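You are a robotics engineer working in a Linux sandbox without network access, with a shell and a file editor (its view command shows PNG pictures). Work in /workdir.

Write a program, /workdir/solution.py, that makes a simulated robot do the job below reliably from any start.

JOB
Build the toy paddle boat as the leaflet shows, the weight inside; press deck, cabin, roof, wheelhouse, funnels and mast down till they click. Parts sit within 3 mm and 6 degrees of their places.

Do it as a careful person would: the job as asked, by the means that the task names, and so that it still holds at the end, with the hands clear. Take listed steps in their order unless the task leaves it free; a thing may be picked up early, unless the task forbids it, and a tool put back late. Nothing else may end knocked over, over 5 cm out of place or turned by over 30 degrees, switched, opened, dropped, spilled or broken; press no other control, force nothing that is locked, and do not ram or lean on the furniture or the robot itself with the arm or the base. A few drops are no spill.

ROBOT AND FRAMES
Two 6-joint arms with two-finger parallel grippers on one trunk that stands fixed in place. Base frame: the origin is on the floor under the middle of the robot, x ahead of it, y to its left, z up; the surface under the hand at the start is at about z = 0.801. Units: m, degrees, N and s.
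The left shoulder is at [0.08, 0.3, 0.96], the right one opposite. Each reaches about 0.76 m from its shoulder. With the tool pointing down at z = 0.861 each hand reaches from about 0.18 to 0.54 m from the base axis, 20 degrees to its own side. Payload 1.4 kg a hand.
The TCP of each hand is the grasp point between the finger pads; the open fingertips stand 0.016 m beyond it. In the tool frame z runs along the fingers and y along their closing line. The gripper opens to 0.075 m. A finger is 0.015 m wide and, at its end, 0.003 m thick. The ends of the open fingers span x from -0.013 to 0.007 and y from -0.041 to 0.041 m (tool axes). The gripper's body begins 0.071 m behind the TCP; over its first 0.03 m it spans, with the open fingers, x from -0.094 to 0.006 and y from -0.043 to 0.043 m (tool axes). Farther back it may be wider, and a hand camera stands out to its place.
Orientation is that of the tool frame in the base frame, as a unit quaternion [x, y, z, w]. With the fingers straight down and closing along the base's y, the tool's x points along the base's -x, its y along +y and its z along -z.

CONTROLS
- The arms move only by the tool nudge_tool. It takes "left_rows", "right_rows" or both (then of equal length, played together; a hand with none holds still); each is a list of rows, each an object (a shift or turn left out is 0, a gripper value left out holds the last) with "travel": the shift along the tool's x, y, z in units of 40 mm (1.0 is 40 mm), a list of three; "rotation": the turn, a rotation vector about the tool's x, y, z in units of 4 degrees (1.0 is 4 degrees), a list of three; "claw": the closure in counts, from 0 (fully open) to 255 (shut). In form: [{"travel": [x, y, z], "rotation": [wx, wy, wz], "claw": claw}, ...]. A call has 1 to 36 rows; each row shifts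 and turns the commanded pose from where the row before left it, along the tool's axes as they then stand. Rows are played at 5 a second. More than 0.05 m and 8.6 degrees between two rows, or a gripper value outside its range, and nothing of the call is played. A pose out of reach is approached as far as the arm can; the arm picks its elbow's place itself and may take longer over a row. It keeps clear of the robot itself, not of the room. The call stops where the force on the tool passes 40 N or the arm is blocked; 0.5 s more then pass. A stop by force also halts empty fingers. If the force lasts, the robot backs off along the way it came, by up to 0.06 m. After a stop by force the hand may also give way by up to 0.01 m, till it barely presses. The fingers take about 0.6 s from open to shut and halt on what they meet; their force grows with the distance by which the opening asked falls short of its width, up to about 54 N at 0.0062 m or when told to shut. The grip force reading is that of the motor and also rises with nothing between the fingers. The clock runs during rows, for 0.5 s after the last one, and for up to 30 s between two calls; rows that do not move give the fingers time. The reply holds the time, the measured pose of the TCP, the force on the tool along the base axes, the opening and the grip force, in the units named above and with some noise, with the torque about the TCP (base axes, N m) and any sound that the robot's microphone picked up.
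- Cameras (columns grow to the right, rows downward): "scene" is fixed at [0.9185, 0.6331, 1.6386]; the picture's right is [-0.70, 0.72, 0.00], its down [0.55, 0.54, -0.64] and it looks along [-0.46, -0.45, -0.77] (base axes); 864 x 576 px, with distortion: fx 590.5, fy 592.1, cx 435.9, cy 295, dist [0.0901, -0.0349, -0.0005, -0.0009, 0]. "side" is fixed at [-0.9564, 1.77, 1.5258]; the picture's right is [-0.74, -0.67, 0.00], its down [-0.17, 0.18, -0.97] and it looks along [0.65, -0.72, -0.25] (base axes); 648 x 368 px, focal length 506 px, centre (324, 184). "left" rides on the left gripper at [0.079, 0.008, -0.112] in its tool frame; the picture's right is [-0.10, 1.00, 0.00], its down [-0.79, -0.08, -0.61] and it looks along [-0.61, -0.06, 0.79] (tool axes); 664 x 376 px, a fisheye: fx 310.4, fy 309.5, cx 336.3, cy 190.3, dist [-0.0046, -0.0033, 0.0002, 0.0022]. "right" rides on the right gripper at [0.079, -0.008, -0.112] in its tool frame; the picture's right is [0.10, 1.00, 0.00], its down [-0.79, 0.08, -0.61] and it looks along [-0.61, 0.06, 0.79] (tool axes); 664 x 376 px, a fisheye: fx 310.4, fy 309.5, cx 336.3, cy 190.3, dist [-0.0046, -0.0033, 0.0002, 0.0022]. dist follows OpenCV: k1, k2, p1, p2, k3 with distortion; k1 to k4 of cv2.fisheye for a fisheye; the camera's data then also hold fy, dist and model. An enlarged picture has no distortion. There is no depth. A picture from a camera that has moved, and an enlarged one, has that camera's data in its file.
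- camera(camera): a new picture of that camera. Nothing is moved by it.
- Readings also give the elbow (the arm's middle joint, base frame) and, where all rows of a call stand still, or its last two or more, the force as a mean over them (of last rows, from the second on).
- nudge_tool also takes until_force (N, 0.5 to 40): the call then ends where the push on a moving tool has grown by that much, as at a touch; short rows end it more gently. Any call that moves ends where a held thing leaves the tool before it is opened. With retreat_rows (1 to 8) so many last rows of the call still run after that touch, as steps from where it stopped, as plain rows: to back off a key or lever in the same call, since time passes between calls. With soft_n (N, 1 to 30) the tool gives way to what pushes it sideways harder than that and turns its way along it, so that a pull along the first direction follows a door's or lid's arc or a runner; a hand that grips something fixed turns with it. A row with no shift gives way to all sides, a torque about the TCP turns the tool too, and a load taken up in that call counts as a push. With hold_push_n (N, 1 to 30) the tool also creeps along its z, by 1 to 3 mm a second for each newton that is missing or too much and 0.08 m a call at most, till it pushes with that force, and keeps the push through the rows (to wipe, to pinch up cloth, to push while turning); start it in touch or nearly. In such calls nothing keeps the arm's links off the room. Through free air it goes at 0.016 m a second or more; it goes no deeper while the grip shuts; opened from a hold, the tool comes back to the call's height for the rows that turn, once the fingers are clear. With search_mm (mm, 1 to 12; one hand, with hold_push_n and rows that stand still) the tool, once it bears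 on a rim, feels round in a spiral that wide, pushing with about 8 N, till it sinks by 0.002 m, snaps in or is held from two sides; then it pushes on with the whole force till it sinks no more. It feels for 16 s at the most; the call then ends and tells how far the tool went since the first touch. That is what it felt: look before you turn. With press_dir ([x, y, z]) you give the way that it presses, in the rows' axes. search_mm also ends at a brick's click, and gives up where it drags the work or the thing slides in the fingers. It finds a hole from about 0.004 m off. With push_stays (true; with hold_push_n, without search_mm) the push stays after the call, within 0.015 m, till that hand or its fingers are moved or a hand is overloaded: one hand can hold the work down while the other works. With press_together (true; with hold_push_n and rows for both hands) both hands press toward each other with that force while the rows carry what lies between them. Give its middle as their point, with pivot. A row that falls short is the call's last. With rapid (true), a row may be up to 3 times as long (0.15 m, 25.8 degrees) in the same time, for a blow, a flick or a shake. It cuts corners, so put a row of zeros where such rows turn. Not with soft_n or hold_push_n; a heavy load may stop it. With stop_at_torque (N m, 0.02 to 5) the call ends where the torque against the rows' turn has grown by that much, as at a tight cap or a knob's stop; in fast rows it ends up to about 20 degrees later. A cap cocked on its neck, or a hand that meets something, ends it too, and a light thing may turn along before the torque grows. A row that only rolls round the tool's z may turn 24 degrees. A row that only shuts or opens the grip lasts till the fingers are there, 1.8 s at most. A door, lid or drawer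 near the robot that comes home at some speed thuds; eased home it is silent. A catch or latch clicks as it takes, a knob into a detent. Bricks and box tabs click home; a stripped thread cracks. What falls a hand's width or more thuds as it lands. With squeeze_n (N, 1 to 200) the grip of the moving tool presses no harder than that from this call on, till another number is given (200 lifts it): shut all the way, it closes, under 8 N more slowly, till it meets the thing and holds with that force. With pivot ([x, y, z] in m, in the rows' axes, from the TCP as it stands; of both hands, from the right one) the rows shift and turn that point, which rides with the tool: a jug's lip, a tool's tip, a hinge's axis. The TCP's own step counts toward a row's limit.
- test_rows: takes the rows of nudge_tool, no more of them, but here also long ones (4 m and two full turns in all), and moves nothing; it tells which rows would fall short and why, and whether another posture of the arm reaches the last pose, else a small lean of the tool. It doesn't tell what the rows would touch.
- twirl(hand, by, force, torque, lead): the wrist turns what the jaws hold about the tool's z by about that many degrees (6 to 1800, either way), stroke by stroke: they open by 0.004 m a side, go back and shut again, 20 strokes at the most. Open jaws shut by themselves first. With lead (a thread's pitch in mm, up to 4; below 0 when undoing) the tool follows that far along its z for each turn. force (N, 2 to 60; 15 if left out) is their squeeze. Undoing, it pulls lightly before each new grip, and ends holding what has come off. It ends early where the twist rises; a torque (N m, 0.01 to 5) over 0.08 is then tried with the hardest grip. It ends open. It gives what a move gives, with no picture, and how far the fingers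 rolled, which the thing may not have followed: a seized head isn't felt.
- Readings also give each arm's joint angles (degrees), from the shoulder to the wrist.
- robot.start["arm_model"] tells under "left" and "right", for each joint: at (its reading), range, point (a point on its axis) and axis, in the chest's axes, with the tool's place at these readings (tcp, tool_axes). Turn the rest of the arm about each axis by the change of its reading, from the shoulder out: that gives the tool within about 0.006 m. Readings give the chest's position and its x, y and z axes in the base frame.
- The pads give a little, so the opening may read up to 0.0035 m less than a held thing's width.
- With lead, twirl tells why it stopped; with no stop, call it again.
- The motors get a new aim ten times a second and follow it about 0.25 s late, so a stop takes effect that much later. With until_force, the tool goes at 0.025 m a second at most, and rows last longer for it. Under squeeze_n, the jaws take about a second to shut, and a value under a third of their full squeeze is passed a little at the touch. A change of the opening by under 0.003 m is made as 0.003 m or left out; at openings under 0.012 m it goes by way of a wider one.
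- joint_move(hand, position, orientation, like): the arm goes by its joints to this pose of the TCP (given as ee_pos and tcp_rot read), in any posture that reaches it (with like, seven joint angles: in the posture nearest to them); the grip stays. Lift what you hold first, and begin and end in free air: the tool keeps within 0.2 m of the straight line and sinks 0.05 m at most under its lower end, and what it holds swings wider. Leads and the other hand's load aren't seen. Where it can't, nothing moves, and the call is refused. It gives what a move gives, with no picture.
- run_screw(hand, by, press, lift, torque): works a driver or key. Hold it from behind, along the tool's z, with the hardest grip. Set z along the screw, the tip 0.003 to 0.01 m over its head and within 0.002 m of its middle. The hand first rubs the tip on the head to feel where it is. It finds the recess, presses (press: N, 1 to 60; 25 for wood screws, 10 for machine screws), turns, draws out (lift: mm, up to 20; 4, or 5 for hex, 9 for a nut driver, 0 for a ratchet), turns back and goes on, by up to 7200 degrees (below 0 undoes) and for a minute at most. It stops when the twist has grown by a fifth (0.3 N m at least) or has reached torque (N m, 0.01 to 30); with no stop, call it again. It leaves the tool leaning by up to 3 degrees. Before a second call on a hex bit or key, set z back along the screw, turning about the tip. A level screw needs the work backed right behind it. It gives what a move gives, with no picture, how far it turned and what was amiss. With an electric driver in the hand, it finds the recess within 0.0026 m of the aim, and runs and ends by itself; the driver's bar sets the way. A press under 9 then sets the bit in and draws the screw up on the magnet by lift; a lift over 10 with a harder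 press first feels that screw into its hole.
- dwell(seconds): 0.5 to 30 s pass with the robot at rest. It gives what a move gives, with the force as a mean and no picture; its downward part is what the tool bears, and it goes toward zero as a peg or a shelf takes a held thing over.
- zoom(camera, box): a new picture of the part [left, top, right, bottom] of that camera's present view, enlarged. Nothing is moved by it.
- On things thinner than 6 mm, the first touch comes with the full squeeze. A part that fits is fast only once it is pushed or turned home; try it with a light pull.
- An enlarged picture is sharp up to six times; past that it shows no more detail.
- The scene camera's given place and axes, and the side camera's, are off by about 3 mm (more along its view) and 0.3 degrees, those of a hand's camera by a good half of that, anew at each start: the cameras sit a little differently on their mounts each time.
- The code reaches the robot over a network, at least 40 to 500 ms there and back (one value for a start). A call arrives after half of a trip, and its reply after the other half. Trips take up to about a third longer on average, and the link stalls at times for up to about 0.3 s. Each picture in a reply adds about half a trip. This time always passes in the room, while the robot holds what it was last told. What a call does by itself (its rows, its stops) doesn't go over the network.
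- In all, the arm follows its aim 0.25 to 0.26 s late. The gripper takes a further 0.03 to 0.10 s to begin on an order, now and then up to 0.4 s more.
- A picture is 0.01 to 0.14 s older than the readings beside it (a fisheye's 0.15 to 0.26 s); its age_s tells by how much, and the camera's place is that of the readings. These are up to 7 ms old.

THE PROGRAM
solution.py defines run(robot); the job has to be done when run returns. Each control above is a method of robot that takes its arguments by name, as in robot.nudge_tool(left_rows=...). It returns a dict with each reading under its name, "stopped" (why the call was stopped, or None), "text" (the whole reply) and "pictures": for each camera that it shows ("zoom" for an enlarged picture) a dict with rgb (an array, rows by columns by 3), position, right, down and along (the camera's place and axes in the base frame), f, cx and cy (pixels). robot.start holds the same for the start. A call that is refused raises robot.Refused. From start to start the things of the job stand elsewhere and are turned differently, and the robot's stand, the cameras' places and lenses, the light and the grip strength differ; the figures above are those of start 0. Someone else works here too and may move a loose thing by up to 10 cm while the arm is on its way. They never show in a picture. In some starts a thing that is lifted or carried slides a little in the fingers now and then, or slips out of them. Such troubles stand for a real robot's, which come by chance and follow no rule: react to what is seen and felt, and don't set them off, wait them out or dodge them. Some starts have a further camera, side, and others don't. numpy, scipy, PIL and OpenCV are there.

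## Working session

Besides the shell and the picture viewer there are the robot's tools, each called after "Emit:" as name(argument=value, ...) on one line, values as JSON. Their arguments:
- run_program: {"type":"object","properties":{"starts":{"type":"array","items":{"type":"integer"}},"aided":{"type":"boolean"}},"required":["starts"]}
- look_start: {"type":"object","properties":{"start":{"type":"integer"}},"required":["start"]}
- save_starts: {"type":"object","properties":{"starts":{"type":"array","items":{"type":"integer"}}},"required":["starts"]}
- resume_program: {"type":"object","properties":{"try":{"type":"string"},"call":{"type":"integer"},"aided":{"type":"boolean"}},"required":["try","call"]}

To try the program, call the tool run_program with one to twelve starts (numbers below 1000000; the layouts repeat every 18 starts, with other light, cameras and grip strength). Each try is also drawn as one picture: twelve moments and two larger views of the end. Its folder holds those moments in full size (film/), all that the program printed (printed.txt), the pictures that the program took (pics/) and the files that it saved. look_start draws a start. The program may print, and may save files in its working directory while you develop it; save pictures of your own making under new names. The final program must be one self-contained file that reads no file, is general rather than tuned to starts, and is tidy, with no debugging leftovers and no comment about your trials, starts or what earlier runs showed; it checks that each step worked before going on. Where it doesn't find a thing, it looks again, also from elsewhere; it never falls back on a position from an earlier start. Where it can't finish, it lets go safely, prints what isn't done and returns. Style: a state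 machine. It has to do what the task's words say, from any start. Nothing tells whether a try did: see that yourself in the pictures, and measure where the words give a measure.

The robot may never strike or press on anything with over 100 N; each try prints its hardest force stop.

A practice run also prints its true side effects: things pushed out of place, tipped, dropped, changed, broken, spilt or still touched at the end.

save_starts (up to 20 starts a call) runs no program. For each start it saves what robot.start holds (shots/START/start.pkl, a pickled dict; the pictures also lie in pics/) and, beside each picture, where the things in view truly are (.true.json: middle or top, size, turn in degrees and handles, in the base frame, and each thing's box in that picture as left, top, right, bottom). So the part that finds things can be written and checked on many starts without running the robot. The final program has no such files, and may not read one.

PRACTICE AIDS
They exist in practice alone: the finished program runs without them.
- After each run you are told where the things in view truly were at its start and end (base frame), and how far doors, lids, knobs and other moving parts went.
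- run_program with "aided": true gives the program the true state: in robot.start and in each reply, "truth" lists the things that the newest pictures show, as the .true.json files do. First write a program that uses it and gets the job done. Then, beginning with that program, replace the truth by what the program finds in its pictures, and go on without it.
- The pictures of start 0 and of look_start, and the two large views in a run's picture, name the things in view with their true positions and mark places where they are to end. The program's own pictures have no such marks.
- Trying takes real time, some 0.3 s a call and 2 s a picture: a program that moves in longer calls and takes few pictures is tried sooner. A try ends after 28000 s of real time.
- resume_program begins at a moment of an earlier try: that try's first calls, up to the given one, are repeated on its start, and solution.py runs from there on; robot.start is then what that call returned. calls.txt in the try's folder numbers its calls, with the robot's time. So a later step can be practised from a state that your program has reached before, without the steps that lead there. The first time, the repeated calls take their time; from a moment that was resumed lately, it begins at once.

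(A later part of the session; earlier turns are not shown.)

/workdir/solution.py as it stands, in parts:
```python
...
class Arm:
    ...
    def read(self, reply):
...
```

```bash
cd /workdir && sed -n '1,/^# The kit. A part stands/p' solution.py
```

```text
"""Builds the toy paddle boat.

The parts are found by fitting their models to pictures from the two hand cameras. The same fits tell how far each hand
is from where its joints say it is. One hand carries a part while the other watches it meet its seat, and a state machine
works through the leaflet's steps, checking each one before it goes on.
"""

import itertools
import math
from dataclasses import dataclass
from enum import Enum, auto
from functools import cache, cached_property

import cv2
import numpy as np
from scipy.spatial import ConvexHull, Delaunay
from scipy.spatial.transform import Rotation

cv2.setNumThreads(1)

# ----------------------------------------------------------------------------
# Poses: 4 x 4 matrices, lengths in metres
# ----------------------------------------------------------------------------

MM = 0.001
DEG = math.pi / 180
X, Y, Z = np.eye(3)


def unit(v):
    v = np.asarray(v, float)
    return v / np.maximum(np.linalg.norm(v, axis=-1, keepdims=True), 1e-12)


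def length(v):
    return float(np.linalg.norm(v))


def turn(vector):
    if np.ndim(vector) > 1:
        return Rotation.from_rotvec(vector).as_matrix()
    return cv2.Rodrigues(np.asarray(vector, float).reshape(3, 1))[0]


def turn_vector(rotation):
    return Rotation.from_matrix(rotation).as_rotvec()


def turn_between(a, b):
    """The smallest rotation that takes direction a to direction b."""
    axis = np.cross(a, b)
    if length(axis) < 1e-9:
        axis = 1e-9 * unit(np.cross(a, X if abs(a[0]) < 0.9 else Y))
    return turn(unit(axis) * math.atan2(length(axis), np.dot(a, b)))


def angle_between(a, b):
    return math.atan2(length(np.cross(a, b)), np.dot(a, b))


def wrap(angle):
    return (angle + math.pi) % (2 * math.pi) - math.pi


def pose(rotation=None, position=(0, 0, 0)):
    result = np.zeros(np.broadcast_shapes(np.shape(rotation)[:-2], np.shape(position)[:-1]) + (4, 4))
    result[..., :3, :3] = np.eye(3) if rotation is None else rotation
    result[..., :3, 3] = position
    result[..., 3, 3] = 1
    return result


def inverse(t):
    back = t[..., :3, :3].swapaxes(-1, -2)
    return pose(back, -(back @ t[..., :3, 3:])[..., 0])


def shifted(t, offset):
    return pose(t[..., :3, :3], t[..., :3, 3] + offset)


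def apply(t, points):
    """Points moved by one pose, or a list of points moved by each of many poses."""
    origin = t[:3, 3] if t.ndim == 2 else t[..., None, :3, 3]
    return np.asarray(points) @ t[..., :3, :3].swapaxes(-1, -2) + origin


def nudged(t, step):
    """The pose shifted by step[:3] and turned about its own origin by step[3:]."""
    return pose(turn(step[..., 3:]) @ t[..., :3, :3], t[..., :3, 3] + step[..., :3])


def difference(a, b):
    """The step for which nudged(b, step) is a."""
    return np.r_[a[:3, 3] - b[:3, 3], turn_vector(a[:3, :3] @ b[:3, :3].T)]


def heading(t):
    return math.atan2(t[1, 0], t[0, 0])


def skew(v):
    return np.array([[0, -v[2], v[1]], [v[2], 0, -v[0]], [-v[1], v[0], 0.0]])


def spread(shift, tilt):
    """A step, or the standard deviations of a pose, from millimetres and degrees (one number, or one an axis)."""
    return np.r_[np.ones(3) * shift * MM, np.ones(3) * tilt * DEG]


# ----------------------------------------------------------------------------
# Arm kinematics. Joints: yaw, shoulder, elbow, wrist pitch, wrist yaw, roll
# ----------------------------------------------------------------------------

SIDE = {"left": 1, "right": -1}
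SHOULDER_OUT, UPPER_ARM, WRIST_LINK = 0.02, 0.264, 0.0739
FOREARM, FOREARM_BEND = math.hypot(0.245, 0.06), math.atan2(0.06, 0.245)
FULL_STRETCH = UPPER_ARM + FOREARM - 0.004
WRIST_TO_TCP = np.array([0.044, 0.0, 0.1664])
FINGERS_DOWN = np.diag([-1.0, 1.0, -1.0])
JOINT_LOW = np.radians([-120, -88, 28, -88, -88, -118])
JOINT_HIGH = np.radians([120, 118, 164, 88, 88, 118])
JOINT_STIFFNESS = np.array([80, 85, 75, 10, 10, 10])
MOST_WIND_UP, FIRM_PUSH = 17 * DEG, 30


def arm_base(hand):
    return np.array([0.06, 0.3 * SIDE[hand], 0.96])


def axis_turns(axis, angles):
    """Rotation matrices about one of the base axes (0, 1 or 2)."""
    i, j = (axis + 1) % 3, (axis + 2) % 3
    result = np.zeros(np.shape(angles) + (3, 3))
    result[..., axis, axis] = 1
    result[..., i, i] = result[..., j, j] = np.cos(angles)
    result[..., j, i] = np.sin(angles)
    result[..., i, j] = -result[..., j, i]
    return result


def forward(hand, q):
    """Tool poses, and each joint's point and axis, for joint angles of shape (..., 6)."""
    q = np.asarray(q, float)
    yaw = axis_turns(2, q[..., 0])
    out, across = yaw[..., 0], yaw[..., 1]

    def link(angle):
        return out * np.sin(angle)[..., None] + Z * np.cos(angle)[..., None]

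    pitch = q[..., 1:4].sum(-1)
    shoulder = arm_base(hand) + SHOULDER_OUT * out
    elbow = shoulder + UPPER_ARM * link(q[..., 1])
    wrist = elbow + FOREARM * link(q[..., 1] + q[..., 2] - FOREARM_BEND)
    centre = wrist + WRIST_LINK * link(pitch)
    pitched = yaw @ axis_turns(1, pitch - math.pi)
    rotation = pitched @ axis_turns(0, q[..., 4]) @ axis_turns(2, q[..., 5]) @ FINGERS_DOWN
    tool = pose(rotation, centre + rotation @ WRIST_TO_TCP)
    points = [shoulder - SHOULDER_OUT * out, shoulder, elbow, wrist, centre, centre]
    axes = [yaw[..., 2], across, across, across, pitched[..., 0], -rotation[..., 2]]
    return tool, np.stack(points, -2), np.stack(axes, -2)


def solve_joints(hand, tool, errors=np.zeros(6)):
    """Joint angles for tool poses, and their room to the nearest limit (below 0: out of reach)."""
    rotation = tool[..., :3, :3]
    centre = tool[..., :3, 3] - rotation @ WRIST_TO_TCP - arm_base(hand)
    yaw = np.arctan2(centre[..., 1], centre[..., 0])
    m = axis_turns(2, -yaw) @ rotation @ FINGERS_DOWN
    lean = np.arctan2(m[..., 0, 2], m[..., 2, 2])
    wrist_yaw = -np.arcsin(np.clip(m[..., 1, 2], -1, 1))
    roll = np.arctan2(m[..., 1, 0], m[..., 1, 1])
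    out = np.hypot(centre[..., 0], centre[..., 1]) - SHOULDER_OUT + WRIST_LINK * np.sin(lean)
    up = centre[..., 2] + WRIST_LINK * np.cos(lean)
    cosine = (out**2 + up**2 - UPPER_ARM**2 - FOREARM**2) / (2 * UPPER_ARM * FOREARM)
    bend = np.maximum(np.arccos(np.clip(cosine, -1, 1)), JOINT_LOW[2] + errors[2] - FOREARM_BEND)
    shoulder = np.arctan2(out, up) - np.arctan2(FOREARM * np.sin(bend), UPPER_ARM + FOREARM * np.cos(bend))
    elbow = bend + FOREARM_BEND
    q = np.stack([yaw, shoulder, elbow, lean + math.pi - shoulder - elbow, wrist_yaw, roll], -1) - errors
    room = np.minimum(q - JOINT_LOW, JOINT_HIGH - q).min(-1)
    return q, np.minimum(room, (FULL_STRETCH - np.hypot(out, up)) / 0.1)


def jacobian(hand, q):
    """The tool's shift and turn (base axes) for a small turn of each joint."""
    tool, points, axes = forward(hand, q)
    return np.vstack([np.cross(axes, tool[:3, 3] - points).T, axes.T])


def stretch(q):
    """How hard the arm finds it to reach farther ahead: about 0 in the middle of its range, and 1 at the end."""
    yaw, upper, fore = q[..., :1], q[..., 1:2], q[..., 1:2] + q[..., 2:3] - FOREARM_BEND
    first, second = np.sin(fore) / UPPER_ARM, np.sin(upper) / FOREARM
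    out = np.maximum(SHOULDER_OUT + UPPER_ARM * np.sin(upper) + FOREARM * np.sin(fore), 0.25)
    bending = (first**2 + second**2 + (first + second) ** 2) * (np.cos(yaw) / np.sin(fore - upper)) ** 2
    return np.maximum(1 - 6.8 / np.sqrt(bending + 2 * (np.sin(yaw) / out) ** 2), -0.5)


def wind_up(hand, q):
    """By how much each joint's command has to lead the joint for the tool to press straight down with one newton."""
    tool, points, axes = forward(hand, q)
    return -np.cross(axes, tool[..., None, :3, 3] - points)[..., 2] / JOINT_STIFFNESS


# ----------------------------------------------------------------------------
# Meshes. A solid is a list of (triangle, paint), in millimetres
# ----------------------------------------------------------------------------

RED, ORANGE, YELLOW, GREEN, BLUE, WHITE, NAVY, STEEL, MAT, BLACK, BEIGE, MIRROR, OTHER = range(13)
FAR = 0.025


def directions(count):
    """Unit vectors spread evenly over the sphere."""
    k = np.arange(count) + 0.5
    height, angle = 1 - 2 * k / count, k * math.pi * (3 - math.sqrt(5))
    return np.c_[np.sqrt(1 - height**2) * np.cos(angle), np.sqrt(1 - height**2) * np.sin(angle), height]


DIRECTIONS = directions(120)


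def circle(radius, at=(0, 0), sides=20):
    angles = (np.arange(sides) + 0.5) * 2 * math.pi / sides
    return np.c_[np.cos(angles), np.sin(angles)] * radius + at


def rectangle(half_x, half_y, corner=0, at=(0, 0)):
    signs = np.array([(1, 1), (-1, 1), (-1, -1), (1, -1)])
    if not corner:
        return signs * (half_x, half_y) + at
    angles = (np.arange(4)[:, None] + np.linspace(0, 1, 5)) * math.pi / 2
    arcs = corner * np.stack([np.cos(angles), np.sin(angles)], -1)
    return (arcs + (signs * (half_x - corner, half_y - corner))[:, None]).reshape(-1, 2) + at


def level(outline, z):
    return np.c_[outline, np.full(len(outline), z)]


def walls(rings, paint):
    """The faces between rings that run anticlockwise; paint is one for all, or one a band."""
    paints = paint if isinstance(paint, list) else [paint] * len(rings)
    faces = []
    for low, high, band in zip(rings, rings[1:], paints):
        for i in range(len(low)):
            faces += [((low[i - 1], low[i], high[i]), band), ((low[i - 1], high[i], high[i - 1]), band)]
    return faces


def lid(ring, paint, holes=()):
    """A flat convex face that runs anticlockwise seen from outside; a level one may have holes."""
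    if not holes:
        return [((ring[0], ring[i], ring[i + 1]), paint) for i in range(1, len(ring) - 1)]
    points = np.vstack([ring, *holes])
    owner = np.concatenate([np.full(len(r), k) for k, r in enumerate([ring, *holes])])
    way = 1 if np.cross(ring[1] - ring[0], ring[2] - ring[1])[2] > 0 else -1
    triangles = [t for t in Delaunay(points[:, :2]).simplices if not 0 < owner[t].min() == owner[t].max()]
    return [(points[t[::way]], paint) for t in triangles]


def loft(rings, paint):
    bottom, top = (paint[0], paint[-1]) if isinstance(paint, list) else (paint, paint)
    return walls(rings, paint) + lid(rings[0][::-1], bottom) + lid(rings[-1], top)


def prism(outline, low, high, paint):
    return loft([level(outline, low), level(outline, high)], paint)


def rounds(profile, at=(0, 0), sides=20):
    return [level(circle(radius, at, sides), z) for radius, z in profile]


def moved(solid, about=(0, 0, 0), by=(0, 0, 0)):
    """The solid turned by a rotation vector in degrees, then shifted."""
    t = pose(turn(np.radians(about)), by)
    return [(apply(t, triangle), paint) for triangle, paint in solid]


def sideways(outline, low, high, paint):
    """A prism with its outline in the x-z plane, from y = low to y = high."""
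    return moved(prism(np.array(outline, float), -high, -low, paint), (90, 0, 0))


class Shape:
    """A painted mesh with points along its edges and over its faces. A filler is a rough solid without edges."""

    def __init__(self, *solids, fillers=(), spacing=1.5):
        self.solids, self.fillers = solids, fillers
        vertices, triangles, paints, self.pieces = [], [], [], []
        for solid in (*solids, *fillers):
            numbers, first = {}, len(vertices)
            for triangle, paint in solid:
                keys = [tuple(corner) for corner in np.round(triangle, 4).tolist()]
                if len(set(keys)) < 3:
                    continue
                for key, corner in zip(keys, triangle):
                    if key not in numbers:
                        numbers[key] = len(vertices)
                        vertices.append(corner)
                triangles.append([numbers[key] for key in keys])
                paints.append(paint)
            self.pieces.append(np.array(vertices[first:]) * MM)
        self.vertices = np.array(vertices, float) * MM
        self.triangles, self.paints = np.array(triangles), np.array(paints)
        a, b, c = self.vertices[self.triangles.T]
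        crossed = np.cross(b - a, c - a)
        self.normals, self.areas = unit(crossed), np.linalg.norm(crossed, axis=1) / 2
        self.offsets = (self.normals * a).sum(1)
        self.centre = (self.vertices.min(0) + self.vertices.max(0)) / 2
        self.radius = np.linalg.norm(self.vertices - self.centre, axis=1).max()
        self.corners = self.vertices[ConvexHull(self.vertices).vertices]
        self._sample_edges(spacing * MM, sum(map(len, self.pieces[:len(solids)])))

    def _sample_edges(self, spacing, first_filler):
        beside = {}
        for face, (i, j, k) in enumerate(self.triangles.tolist()):
            for edge in ((i, j), (j, k), (k, i)):
                beside.setdefault((min(edge), max(edge)), []).append(face)
        ends = np.array(list(beside))
        faces = np.array([(f[0], f[-1]) for f in beside.values()])
        flatness = (self.normals[faces[:, 0]] * self.normals[faces[:, 1]]).sum(1)
        sharp = (flatness < 0.85) | (faces[:, 0] == faces[:, 1]) | (np.ptp(self.paints[faces], axis=1) > 0)
        runs = self.vertices[ends[:, 1]] - self.vertices[ends[:, 0]]
        lengths = np.linalg.norm(runs, axis=1)
        counts = np.ceil(lengths / spacing).astype(int) * (sharp | (flatness < 0.9999)) * (ends[:, 0] < first_filler)
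        edge = np.repeat(np.arange(len(ends)), counts)
        along = np.concatenate([(np.arange(n) + 0.5) / n for n in counts])
        self.edge_points = self.vertices[ends[edge, 0]] + runs[edge] * along[:, None]
        self.edge_runs = runs[edge] / counts[edge, None]
        self.edge_faces, self.edge_sharp = faces[edge], sharp[edge]

    def scatter(self, count):
        """Points spread evenly over the faces, and the face of each."""
        k = np.arange(count) + 0.5
        face = np.searchsorted(np.cumsum(self.areas), k / count * self.areas.sum())
        u, v = np.sqrt(k * 0.7548777 % 1), k * 0.5698403 % 1
        shares = np.c_[1 - u, u * (1 - v), u * v]
        return (self.vertices[self.triangles[face]] * shares[..., None]).sum(1), face

    @cached_property
    def skin(self):
        """Points over the faces and along the sharp edges, dense enough to keep a finger off."""
        return np.vstack([self.scatter(int(self.areas.sum() / (6 * MM) ** 2))[0], self.edge_points[self.edge_sharp][::2]])

    @cached_property
    def patches(self):
        """Points of equal area with their paints, and how much of each shows from each of DIRECTIONS."""
        points, faces = self.scatter(300)
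        shown = np.maximum(DIRECTIONS @ self.normals[faces].T, 0)
        for eye, row in zip(self.centre + 8 * self.radius * DIRECTIONS, shown):
            row[row > 0] *= self.cast(eye, points[row > 0] - eye)[0] > 0.9998
        return points, self.paints[faces], shown * self.areas.sum() / len(points)

    @cached_property
    def planes(self):
        """The planes round each piece's convex hull, one piece after the other, and where each piece begins."""
        planes = [np.unique(ConvexHull(piece).equations.round(5), axis=0)
                  for piece in self.pieces if np.linalg.matrix_rank(piece - piece[0], 1e-6) == 3]
        return np.vstack(planes).astype(np.float32), np.cumsum([0] + [len(p) for p in planes[:-1]])

    def gap(self, points):
        """Roughly how far the nearest of the points is from the shape; below zero inside it."""
        low, high = self.corners.min(0) - FAR, self.corners.max(0) + FAR
        points = points[((points > low) & (points < high)).all(1)].astype(np.float32)
        planes, starts = self.planes
        heights = planes[:, :3] @ points.T + planes[:, 3:]
        return float(min(piece.max(0).min(initial=FAR) for piece in np.split(heights, starts[1:])))

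    def cast(self, origin, rays):
        """For each ray from the origin: how many of its lengths away it meets the mesh, and on which face."""
        depth, face = np.full(len(rays), np.inf), np.zeros(len(rays), int)
        towards = self.centre - origin
        near = np.arange(len(rays))
        if length(towards) > self.radius:
            near = np.flatnonzero(unit(rays) @ towards > math.sqrt(towards @ towards - self.radius**2))
        if not len(near):
            return depth, face
        corners = self.vertices[self.triangles] - origin
        volume = (corners[:, 0] * self.normals).sum(1) * 2 * self.areas
        front = np.flatnonzero(volume < -1e-14)
        corners = corners[front]
        dual = np.cross(corners[:, [1, 2, 0]], corners[:, [2, 0, 1]]) / volume[front, None, None]
        aimed = np.ascontiguousarray(rays[near].T, np.float32)
        sides = dual.astype(np.float32)
        hit, ray = np.nonzero((sides[:, 0] @ aimed >= 0) & (sides[:, 1] @ aimed >= 0) & (sides[:, 2] @ aimed >= 0))
        ray = near[ray]
        reach = 1 / np.maximum((dual.sum(1)[hit] * rays[ray]).sum(1), 1e-9)
        far_first = np.argsort(-reach)
        depth[ray[far_first]], face[ray[far_first]] = reach[far_first], front[hit[far_first]]
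        return depth, face


# ----------------------------------------------------------------------------
# The kit. A part stands on z = 0 with x towards the bow, as it does on the boat
```

```bash
cd /workdir && cat src/e_colour.py src/f_view.py
```

```text
from d_shapes import *  # build: drop


# ----------------------------------------------------------------------------
# Colours. A tint is the logarithm of red and of blue over green, with the picture balanced on the mat
# ----------------------------------------------------------------------------

MAT_COLOUR = np.array([76, 92, 92], np.float32)
TINT_LOW, TINT_STEP, TINT_COUNT = np.array([(-1.6, -2.8, 2.0), (0.025, 0.03, 0.25), (160, 128, 16)], np.float32)

# Paint, palest tint, deepest tint, how far a tint may lie off the line between them, range of brightness
SHADES = [(RED, (0.5, -0.08), (2.2, -0.9), 0.15, (15, 400)),
          (ORANGE, (0.52, -0.7), (0.8, -2.6), 0.09, (25, 400)),
          (YELLOW, (0.16, -0.7), (0.36, -2.8), 0.1, (30, 400)),
          (GREEN, (-0.25, -0.33), (-1.4, -1.5), 0.12, (10, 400)),
          (BLUE, (-0.3, 0.25), (-1.4, 0.75), 0.09, (20, 400)),
          (WHITE, (0.0, -0.06), (0.09, -0.2), 0.04, (60, 400)),
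          (NAVY, (-0.1, 0.1), (0.08, -0.1), 0.08, (0, 55)),
          (STEEL, (0.09, -0.15), (0.15, -0.26), 0.04, (42, 95)),
          (STEEL, (0.01, 0.0), (0.1, -0.17), 0.04, (85, 400)),
          (MAT, (-0.21, 0.05), (-0.14, -0.06), 0.045, (30, 180)),
          (BLACK, (0.0, -0.05), (0.16, -0.25), 0.06, (0, 75)),
          (BEIGE, (0.13, -0.25), (0.2, -0.35), 0.045, (130, 400)),
          (BEIGE, (0.2, -0.35), (0.3, -0.5), 0.045, (60, 400)),
          (MIRROR, (-0.18, 0.05), (0.25, -0.42), 0.05, (20, 75))]


def tints(colours):
    logs = np.log(colours + np.float32(8))
    red, green, blue = logs[..., 0], logs[..., 1], logs[..., 2]
    return red - green, blue - green, np.maximum(np.maximum(red, green), blue)


def colour_codes(colours):
    """Each colour's column in LIKENESS."""
    code = 0
    for value, low, step, count in zip(tints(colours), TINT_LOW, TINT_STEP, TINT_COUNT):
        code = code * int(count) + np.clip((value - low) / step, 0, count - 1).astype(np.int32)
    return code


def likeness_table():
    """For each paint and colour code, from 0 to 1, how well they agree."""
    red, blue, bright = [low + step * (np.arange(count) + 0.5) for low, step, count in zip(TINT_LOW, TINT_STEP, TINT_COUNT)]
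    tint = np.stack(np.meshgrid(red, blue, indexing="ij"), -1)
    table = np.zeros((OTHER + 1, *TINT_COUNT.astype(int)), np.float32)
    for paint, pale, deep, width, limits in SHADES:
        line, (darkest, brightest) = np.subtract(deep, pale), np.log(np.add(limits, 8))
        along = np.clip((tint - pale) @ line / (line @ line), 0, 1)
        off = ((tint - pale - along[..., None] * line) ** 2).sum(-1, keepdims=True) / (width**2 + 2 / np.exp(2 * bright))
        beyond = (bright - np.clip(bright, darkest, brightest)) / 0.3
        table[paint] = np.maximum(table[paint], (1 + (off + beyond**2) / 4) ** -2)
    table /= np.maximum(table[:MIRROR].max(0), 0.25)
    table[MIRROR], table[OTHER] = np.minimum(table[[MIRROR, STEEL, RED]].max(0), 1), 1 - table[:WHITE].max(0)
    return table.reshape(len(table), -1)


LIKENESS = likeness_table()
COUNTER, BOARD, PAPER = range(3)
GROUND_LIKENESS = np.maximum([LIKENESS[paints].max(0) for paints in ([MAT, BEIGE], [MAT], [MAT, BEIGE, WHITE, STEEL])], 0.3)


def balance(rgb):
    """The gains that give the mat in this picture its usual colour."""
    colours = rgb[::6, ::6].reshape(-1, 3)
    red, blue, bright = tints(colours)
    mat = colours[(red < -0.08) & (red > -0.33) & (abs(blue) < 0.16) & (bright > 3.6)]
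    if len(mat) < 150:
        return np.ones(3, np.float32)
    gain = MAT_COLOUR / np.median(mat, 0).astype(np.float32)
    return gain * np.clip(gain[1], 0.7, 1.4) / gain[1]
from e_colour import *  # build: drop


# ----------------------------------------------------------------------------
# Frames, what is believed about them, and camera views
# ----------------------------------------------------------------------------

class Frame:
    """A pose in a parent frame (or in the world), and the shape that rides on it."""

    def __init__(self, local, parent=None, shape=None):
        self.local, self.parent, self.shape = local, parent, shape

    @property
    def pose(self):
        return self.local if self.parent is None else self.parent.pose @ self.local

    @property
    def centre(self):
        return apply(self.pose, self.shape.centre)

    def lineage(self):
        return [self] + (self.parent.lineage() if self.parent else [])

    def move(self, step):
        self.local = nudged(self.local, step)

    def put(self, where, parent):
        self.local, self.parent = where if parent is None else inverse(parent.pose) @ where, parent


class Errors:
    """Six numbers by which an arm stands off its readings. A belief treats them as a frame."""

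    def __init__(self):
        self.local = np.zeros(6)

    def move(self, step):
        self.local = self.local + step


class Belief:
    """The joint covariance of the steps (in its parent's axes) by which each of some frames may be off."""

    def __init__(self):
        self.slots, self.covariance = {}, np.zeros((0, 0))

    def reset(self, frame, sigma, sources=None):
        """Give the frame an error of its own, on top of the errors of the sources times their gains."""
        if frame not in self.slots:
            self.slots[frame] = len(self.covariance) + np.arange(6)
            self.covariance = np.pad(self.covariance, (0, 6))
        change = np.eye(len(self.covariance))
        change[self.slots[frame]] = 0
        for source, gain in (sources or {}).items():
            change[np.ix_(self.slots[frame], self.slots[source])] = gain
        self.covariance = change @ self.covariance @ change.T
        self.loosen(frame, sigma)

    def loosen(self, frame, sigma, gain=np.eye(6)):
        self.covariance[np.ix_(self.slots[frame], self.slots[frame])] += gain * sigma**2 @ gain.T

    def save(self):
        return [frame.local for frame in self.slots], self.covariance.copy()

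    def restore(self, saved):
        for frame, local in zip(self.slots, saved[0]):
            frame.local = local
        self.covariance = saved[1].copy()


def camera_pose(picture):
    axes = np.array([picture["right"], picture["down"], picture["along"]], float).T
    return pose(Rotation.from_matrix(axes).as_matrix(), picture["position"])


class View:
    """An undistorted picture, the frame of its camera and the pieces of the robot as they then stood."""

    def __init__(self, picture, frame, blockers):
        self.rgb = np.ascontiguousarray(picture["rgb"])
        self.size, self.gain = np.array(self.rgb.shape[1::-1]), balance(self.rgb)
        self.focal, self.middle = picture["f"], np.array([picture["cx"], picture["cy"]]) - 0.5
        self.frame, self.blockers = frame, blockers
        self.call, self.arm_name = TR["calls"], TR.get("arm")  # dev
        self.codes = colour_codes(cv2.GaussianBlur(self.rgb, (3, 3), 0.7) * self.gain)
        self.open = self.ground = None

    @property
    def eye(self):
        return self.frame.pose[:3, 3]

    def freeze(self, anchor):
        """Tie the view to the anchor instead of the arms, so that it stays right when they move on."""
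        self.frame, *self.blockers = [Frame(inverse(anchor.pose) @ frame.pose, anchor, frame.shape)
                                      for frame in (self.frame, *self.blockers)]
        return self

    def project(self, points):
        """Pixels and depths of points in the world."""
        local = apply(inverse(self.frame.pose), points)
        depth = np.maximum(local[..., 2], 5 * MM)
        return local[..., :2] * (self.focal / depth)[..., None] + self.middle, depth

    def rays(self, pixels):
        """Directions in the world, each of depth one."""
        flat = (np.asarray(pixels) - self.middle) / self.focal
        return np.concatenate([flat, np.ones_like(flat[..., :1])], -1) @ self.frame.pose[:3, :3].T

    def holds(self, pixels, margin=0):
        return ((pixels >= margin) & (pixels <= self.size - 1 - margin)).all(-1)

    def cast(self, pixels, bodies):
        """Depth and paint of what should show at each pixel."""
        return cast(self.eye, self.rays(pixels), list(bodies) + self.blockers)

    def silhouette(self, bodies):
        filled = np.zeros(self.codes.shape, np.uint8)
        for body in bodies:
            for piece in body.shape.pieces:
                pixels, depth = self.project(apply(body.pose, piece))
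                if depth.max() > 0.03:
                    cv2.fillConvexPoly(filled, cv2.convexHull(pixels.round().astype(np.int32)), 1)
        return filled

    def mask(self, board, bodies, floors=()):
        """Note which pixels are taken up neither by these bodies nor by the robot, and how much each looks like bare ground.

        The floors are parts, from the lowest up, that count as ground too.
        """
        self.open = np.pad(1 - cv2.dilate(self.silhouette([*bodies, *self.blockers]), None)[1:-1, 1:-1], 1)
        on_board = cv2.erode(self.silhouette([board]), None, iterations=4)
        on_paper = cv2.dilate(self.silhouette([Frame(board.pose, shape=LEAFLET_SHAPE)]), None, iterations=6)
        self.ground = GROUND_LIKENESS[np.where(on_board, BOARD, np.where(on_paper, PAPER, COUNTER)), self.codes]
        for floor in floors:
            within = self.silhouette([floor]) > 0
            self.ground[within] = np.maximum(LIKENESS[floor.kind.paints].max(0)[self.codes[within]], 0.3)

    def sample(self, points):
        """Colour code, likeness to bare ground, openness (0 or 1) and depth where points in the world show."""
        pixels, depth = self.project(points)
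        pixels = np.clip(pixels + 0.5, 0, self.size - 1).astype(np.int32)
        index = pixels[..., 1] * self.size[0] + pixels[..., 0]
        return self.codes.take(index), self.ground.take(index), self.open.take(index), depth


def cast(origin, rays, bodies):
    """For each ray: how many of its lengths away it meets the first of the bodies, and the paint there."""
    depth, paint = np.full(len(rays), np.inf), np.full(len(rays), OTHER)
    for body in bodies:
        back = inverse(body.pose)
        reach, face = body.shape.cast(apply(back, origin), rays @ back[:3, :3].T)
        nearer = reach < depth
        depth[nearer], paint[nearer] = reach[nearer], body.shape.paints[face[nearer]]
    return depth, paint
```

```bash
cd /workdir && grep -n '' src/[a-n]_*.py | grep -v '# dev$' | awk -F: '{l=$0; sub(/^[^:]*:[^:]*:/,"",l); if (length(l)>120) print substr($1,5,1) $2 ":" length(l) ":" l}' | sed -E 's/: +/: /'; python - <<'E'
import ast,collections
src=open('/workdir/solution.py').read(); t=ast.parse(src)
use=collections.Counter()
for n in ast.walk(t):
    if isinstance(n,ast.Name) and isinstance(n.ctx,ast.Load): use[n.id]+=1
    if isinstance(n,ast.Attribute) and isinstance(n.ctx,ast.Load): use[n.attr]+=1
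d=set()
for n in ast.walk(t):
    if isinstance(n,(ast.FunctionDef,ast.ClassDef)): d.add(n.name)
    if isinstance(n,ast.Name) and isinstance(n.ctx,ast.Store): d.add(n.id)
    if isinstance(n,ast.Attribute) and isinstance(n.ctx,ast.Store): d.add(n.attr)
    if isinstance(n,ast.alias): d.add(n.asname or n.name)
print('unused',sorted(x for x in d if not use[x]))
for f in ast.walk(t):
    if isinstance(f,ast.FunctionDef):
        st={n.id for n in ast.walk(f) if isinstance(n,ast.Name) and isinstance(n.ctx,ast.Store)}|{a.arg for a in f.args.args}
        ld={n.id for n in ast.walk(f) if isinstance(n,ast.Name) and isinstance(n.ctx,ast.Load)}
        if st-ld-{'_','self'}: print(f.name,st-ld-{'_','self'})
import builtins
args={a.arg for n in ast.walk(t) if isinstance(n,ast.arguments) for a in n.args+n.kwonlyargs+[x for x in (n.vararg,n.kwarg) if x]}
print('undefined',{n.id for n in ast.walk(t) if isinstance(n,ast.Name)}-d-args-set(dir(builtins)))
E
```

```text
c145:122: return np.vstack([self.scatter(int(self.areas.sum() / (6 * MM) ** 2))[0], self.edge_points[self.edge_sharp][::2]])
d75:121: rings = [level(inner, 0), *[level(outer, z) for z in (0, 1, 7, CABIN_TOP)], level(inner, CABIN_TOP), level(inner, 0)]
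d135:123: """Where the leaflet's foot runs beside the mat's edge, the two are hard to tell apart: a filler hides that stretch."""
d145:121: posts = [((-50, 387), 3, 13), ((176, -286), 28, 91), ((176, -397), 22, 25), ((165, 269), 8, 69), ((165, 299), 8, 69)]
d149:125:LEAFLET_SHAPE = Shape(sideways([(120, -8), (500, -8), (500, 270), (310, 270), (120, 6)], -LEAFLET_HALF, LEAFLET_HALF, OTHER),
d155:130: rows = [(153, (-560, -445), 25), (160, (320, 455), 0), (160, (455, 800), 38), (205, (-800, 800), 40), (260, (-800, 800), 200)]
d156:129: return Shape(*LEAFLET_SHAPE.solids, *[block((front, 500), span, (-8, top), OTHER) for front, span, top in rows], spacing=100)
e44:124: red, blue, bright = [low + step * (np.arange(count) + 0.5) for low, step, count in zip(TINT_LOW, TINT_STEP, TINT_COUNT)]
e50:121: off = ((tint - pale - along[..., None] * line) ** 2).sum(-1, keepdims=True) / (width**2 + 2 / np.exp(2 * bright))
e60:124:GROUND_LIKENESS = np.maximum([LIKENESS[paints].max(0) for paints in ([MAT, BEIGE], [MAT], [MAT, BEIGE, WHITE, STEEL])], 0.3)
f127:125: """Note which pixels are taken up neither by these bodies nor by the robot, and how much each looks like bare ground.
g69:123: self.trust = self.merit * np.where(self.border, 1, (self.paints[0] != BLACK) * (0.4 if reach < 2.5 * MM else 0.05))
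h83:162:# twist: how far it may be worked to and fro; flips: it is the same upside down; lookalike: a turn, in degrees, after which it looks nearly but not quite the same
h98:124: (Hold((0, 0, 12), Y, 56), Hold((WHEELHOUSE_X, 0, 21), Y, 17.8, 0.5), Hold((WHEELHOUSE_X, 0, 21), X, 17.8, 0.5)),
h103:132: (Hold((0, 0, 27), Y, 18.6), Hold((0, 0, 36), Y, 19, 0.6), Hold((0, 0, 12), Y, 18.4, 0.6), Hold((0, 0, 22), Z, 44, 1)),
h105:124:MAST = Kind("mast", mast_shape(), [WHITE], [Z, X], ROUND, (Hold((0, 0, 45), Y, 12.2),), 14.5 * MM, twist=TWIST, clicks=True)
h148:124: """The first of the parts with the others on it, as one thing. It can be held by what has clicked on near its middle."""
h156:141: holds += [Hold(where[:3, :3] @ hold.point + by, where[:3, :3] @ hold.closing, hold.width, hold.cost) for hold in part.kind.holds]
i17:124: """For each pose: by how much the shape's paints outweigh the ground, how much of it would show, and how much is hidden.
i37:122: """The best-scoring pose near the start, by drawing turns about the middle and shifts ever closer to the best ones."""
i62:126: return climb(score, pose(position=np.median(cells[votes > 0], 0)), np.zeros(3), spread([30, 90, 0], [0, 0, 8]), 12, 80)[0]
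i66:121: """The height of the board, taken as larger by the margin, or of the counter, at places given in the board's axes."""
i71:123: """Places on and round the board, whose top has the plane's pose, where the views show patches of the kind's paints."""
i73:133: cells = grid(np.arange(-0.135, 0.2, pitch), np.arange(-0.56, 0.56, pitch), [apply(kind.rests[0], kind.shape.centre)[2]])[:, :, 0]
i81:126: patches = [cv2.GaussianBlur(share, (0, 0), 0.3 * radius / pitch) - 1.2 * cv2.blur(share, (int(3.5 * radius / pitch),) * 2)
i142:125: where, gain = climb(score, poses[best], shape.centre, np.array([reach / 2, reach / 2, 0, 0, 0, 12 * DEG]), 4, 36)
j15:127: (-65, -40, -75, 42), (-35, 0, -100, 50), (-44, 0, -165, 50), (35, 0, -127, 25), (82, 0, -125, 26)]) * MM
j68:124: self.belief.reset(self.hand, spread(0.15, 0.06), {self.offsets: by_joints, self.play: by_joints, self.base: by_base,
j108:125: """The middles of balls that enclose the hand, the wrist's yaw motor, the forearm (four) and the upper arm (four)."""
j120:121: return [Frame(self.to_world @ pose(np.c_[np.cross(unit(run), axes[3]), -axes[3], unit(run)], start), shape=shape)
k98:128: seen = [outline for outline in edges if outline.view.frame is arm.camera and arm.hand not in outline.body.lineage()]
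k99:130: things = [edges_of(part, seen) for part in self.loose] + [[outline] for outline in seen if outline.body is self.board]
k100:121: wrong = [agreement(thing) < least for thing in things if sum(outline.border.sum() for outline in thing) > 15]
k108:122: return [part for part in self.loose if seen[part] > 0.5 and agreement(edges_of(part, edges)) < least * seen[part]]
k123:123: for find, least, remedy in ((self.arms_amiss, DOUBTFUL, Arm.unsettle), (self.parts_amiss, DOUBTFUL, self.unsettle),
k139:123: """Try the part in these other poses, and turned to its lookalike; keep one that suits the views clearly better."""
k158:124: return self.note(part, find_aboard(part, views, self.board, self.all_but(part), self.with_riders(self.hull)), least)
l76:130: return min(shape.gap(apply(inverse(where), near)), self.height(corners), self.backdrop.gap(apply(self.to_board, corners)))
l84:134: gaps = [self.arm_gap(q), self.wrist_gap(q), self.hand_gap(tool, arm.width), self.height(apply(tool, hand_corners(arm.width)))]
l99:133: along = np.linspace(0, 1, 2 + int(max(abs(goal - arm.q).max() / (7 * DEG), length(last[:3, 3] - first[:3, 3]) / 0.028)))[:, None]
l123:125: azimuth, elevation, roll, distance = grid(np.arange(-135, 136, 15), elevations, (-25, 0, 25), distances).reshape(-1, 4).T
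l204:130: outline, remoteness = part.shape.skin[::1 + len(part.shape.skin) // 150], abs(apply(world.board.pose, spots)[:, 0] - HANDY[0])
l258:135: strain = np.array([abs(wind_up(arm.name, arm.joints(tools)[0])).max(-1) for arm in self.world.arms]) * FIRM_PUSH / MOST_WIND_UP
l266:129: if reach.min() < 0 or min(*room.arm_gap(q, False), room.wrist_gap(q[0])) < 8 * MM or room.hand_gap(tool, grip.width) < 0:
l275:131: blind = place != self.seat and room.hidden(backed_off(tool, 0.02), apply(self.places[place], self.part.shape.centre), 0.01)
l276:128: return (np.inf if best[0] < -GRAZE else 4 * max(1 - best[0] / (7 * MM), 0) ** 2.5 + 1.5 * failures + 2 * blind), best[1]
l313:124: where @ turns[left] @ inverse(turns[taken]), self.openings[chain[0]], self.openings[chain[1]], cost)
l335:122: """The next carry towards seating a part: of the part, of a boat that stands too far off, or of what is in the way."""
m22:122: """The rows that take the command through these postures, rounded as the robot plays them, and where they leave it."""
m87:121: """A step through free air. The joints trail alike while they keep going one way, so the lag is the next trim."""
m101:133: """Take the tool down to a pose; where what it holds catches on a rim, stir and twist till it sinks. Tells whether it did."""
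m151:121: """Let go. Where something stops the fingers, they open just a little, and all the way once they are above it."""
m198:124: """Bring the hand's camera where it has a ball in view, from another side than the given eyes; False if it can't."""
m201:121: screens = [other.hand, *other.fingers, *other.links(other.q), *[part for part in world.known if part not in but]]
n24:125:AFTER_SETBACK = {State.PRESS: State.CHECK, State.INSPECT: State.FINISH, State.GIVE_UP: State.FINISH, State.FINISH: State.END}
n76:123: """Look down on a place, with an empty hand if possible and else with the nearer one; returns the outlines seen."""
n83:130: if rig.aim_camera(arm, point, radius / 2, distances, (45, 57, 69), seen_through, [arm.camera.pose[:3, 3], point - X]):
n125:130: """Look for a missing part: on the boat if it was last seen there, and else along the board, the nearest stretch first."""
n172:125: if not world.knows(part) or part.kind.distance(part.pose, planned @ inverse(transfer.grasp), spread(12, 12)) > 1:
n229:142: watched = rig.aim_camera(other, mouth + Z * 0.012, 0.012, (0.2, 0.26, 0.33, 0.42), (15, 25, 35, 50), [part], [arm.camera.pose[:3, 3]])
n234:126: world.reconsider(part, world.album[-len(self.eyes):], arm.hand.pose @ shifted(part.local, SLIDES) if slid else [])
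n236:130: if kind.distance(part.local, inverse(transfer.grasp), spread(7, 9)) > 1 or arm.joints(self.over(kind.drop))[1] < -DEG:
n321:121: return State.FINISH if all(part.done for part in loose) or self.inspections >= MOST_INSPECTIONS else State.CHOOSE
n343:133: faults += [f"the {part.kind.name} was not heard to click" for part in parts if part.done and part.kind.clicks > part.clicked]
unused ['_', 'check', 'choose', 'fetch', 'finish', 'give_up', 'inspect', 'press', 'recover', 'search', 'survey']
undefined {'setback'}
```

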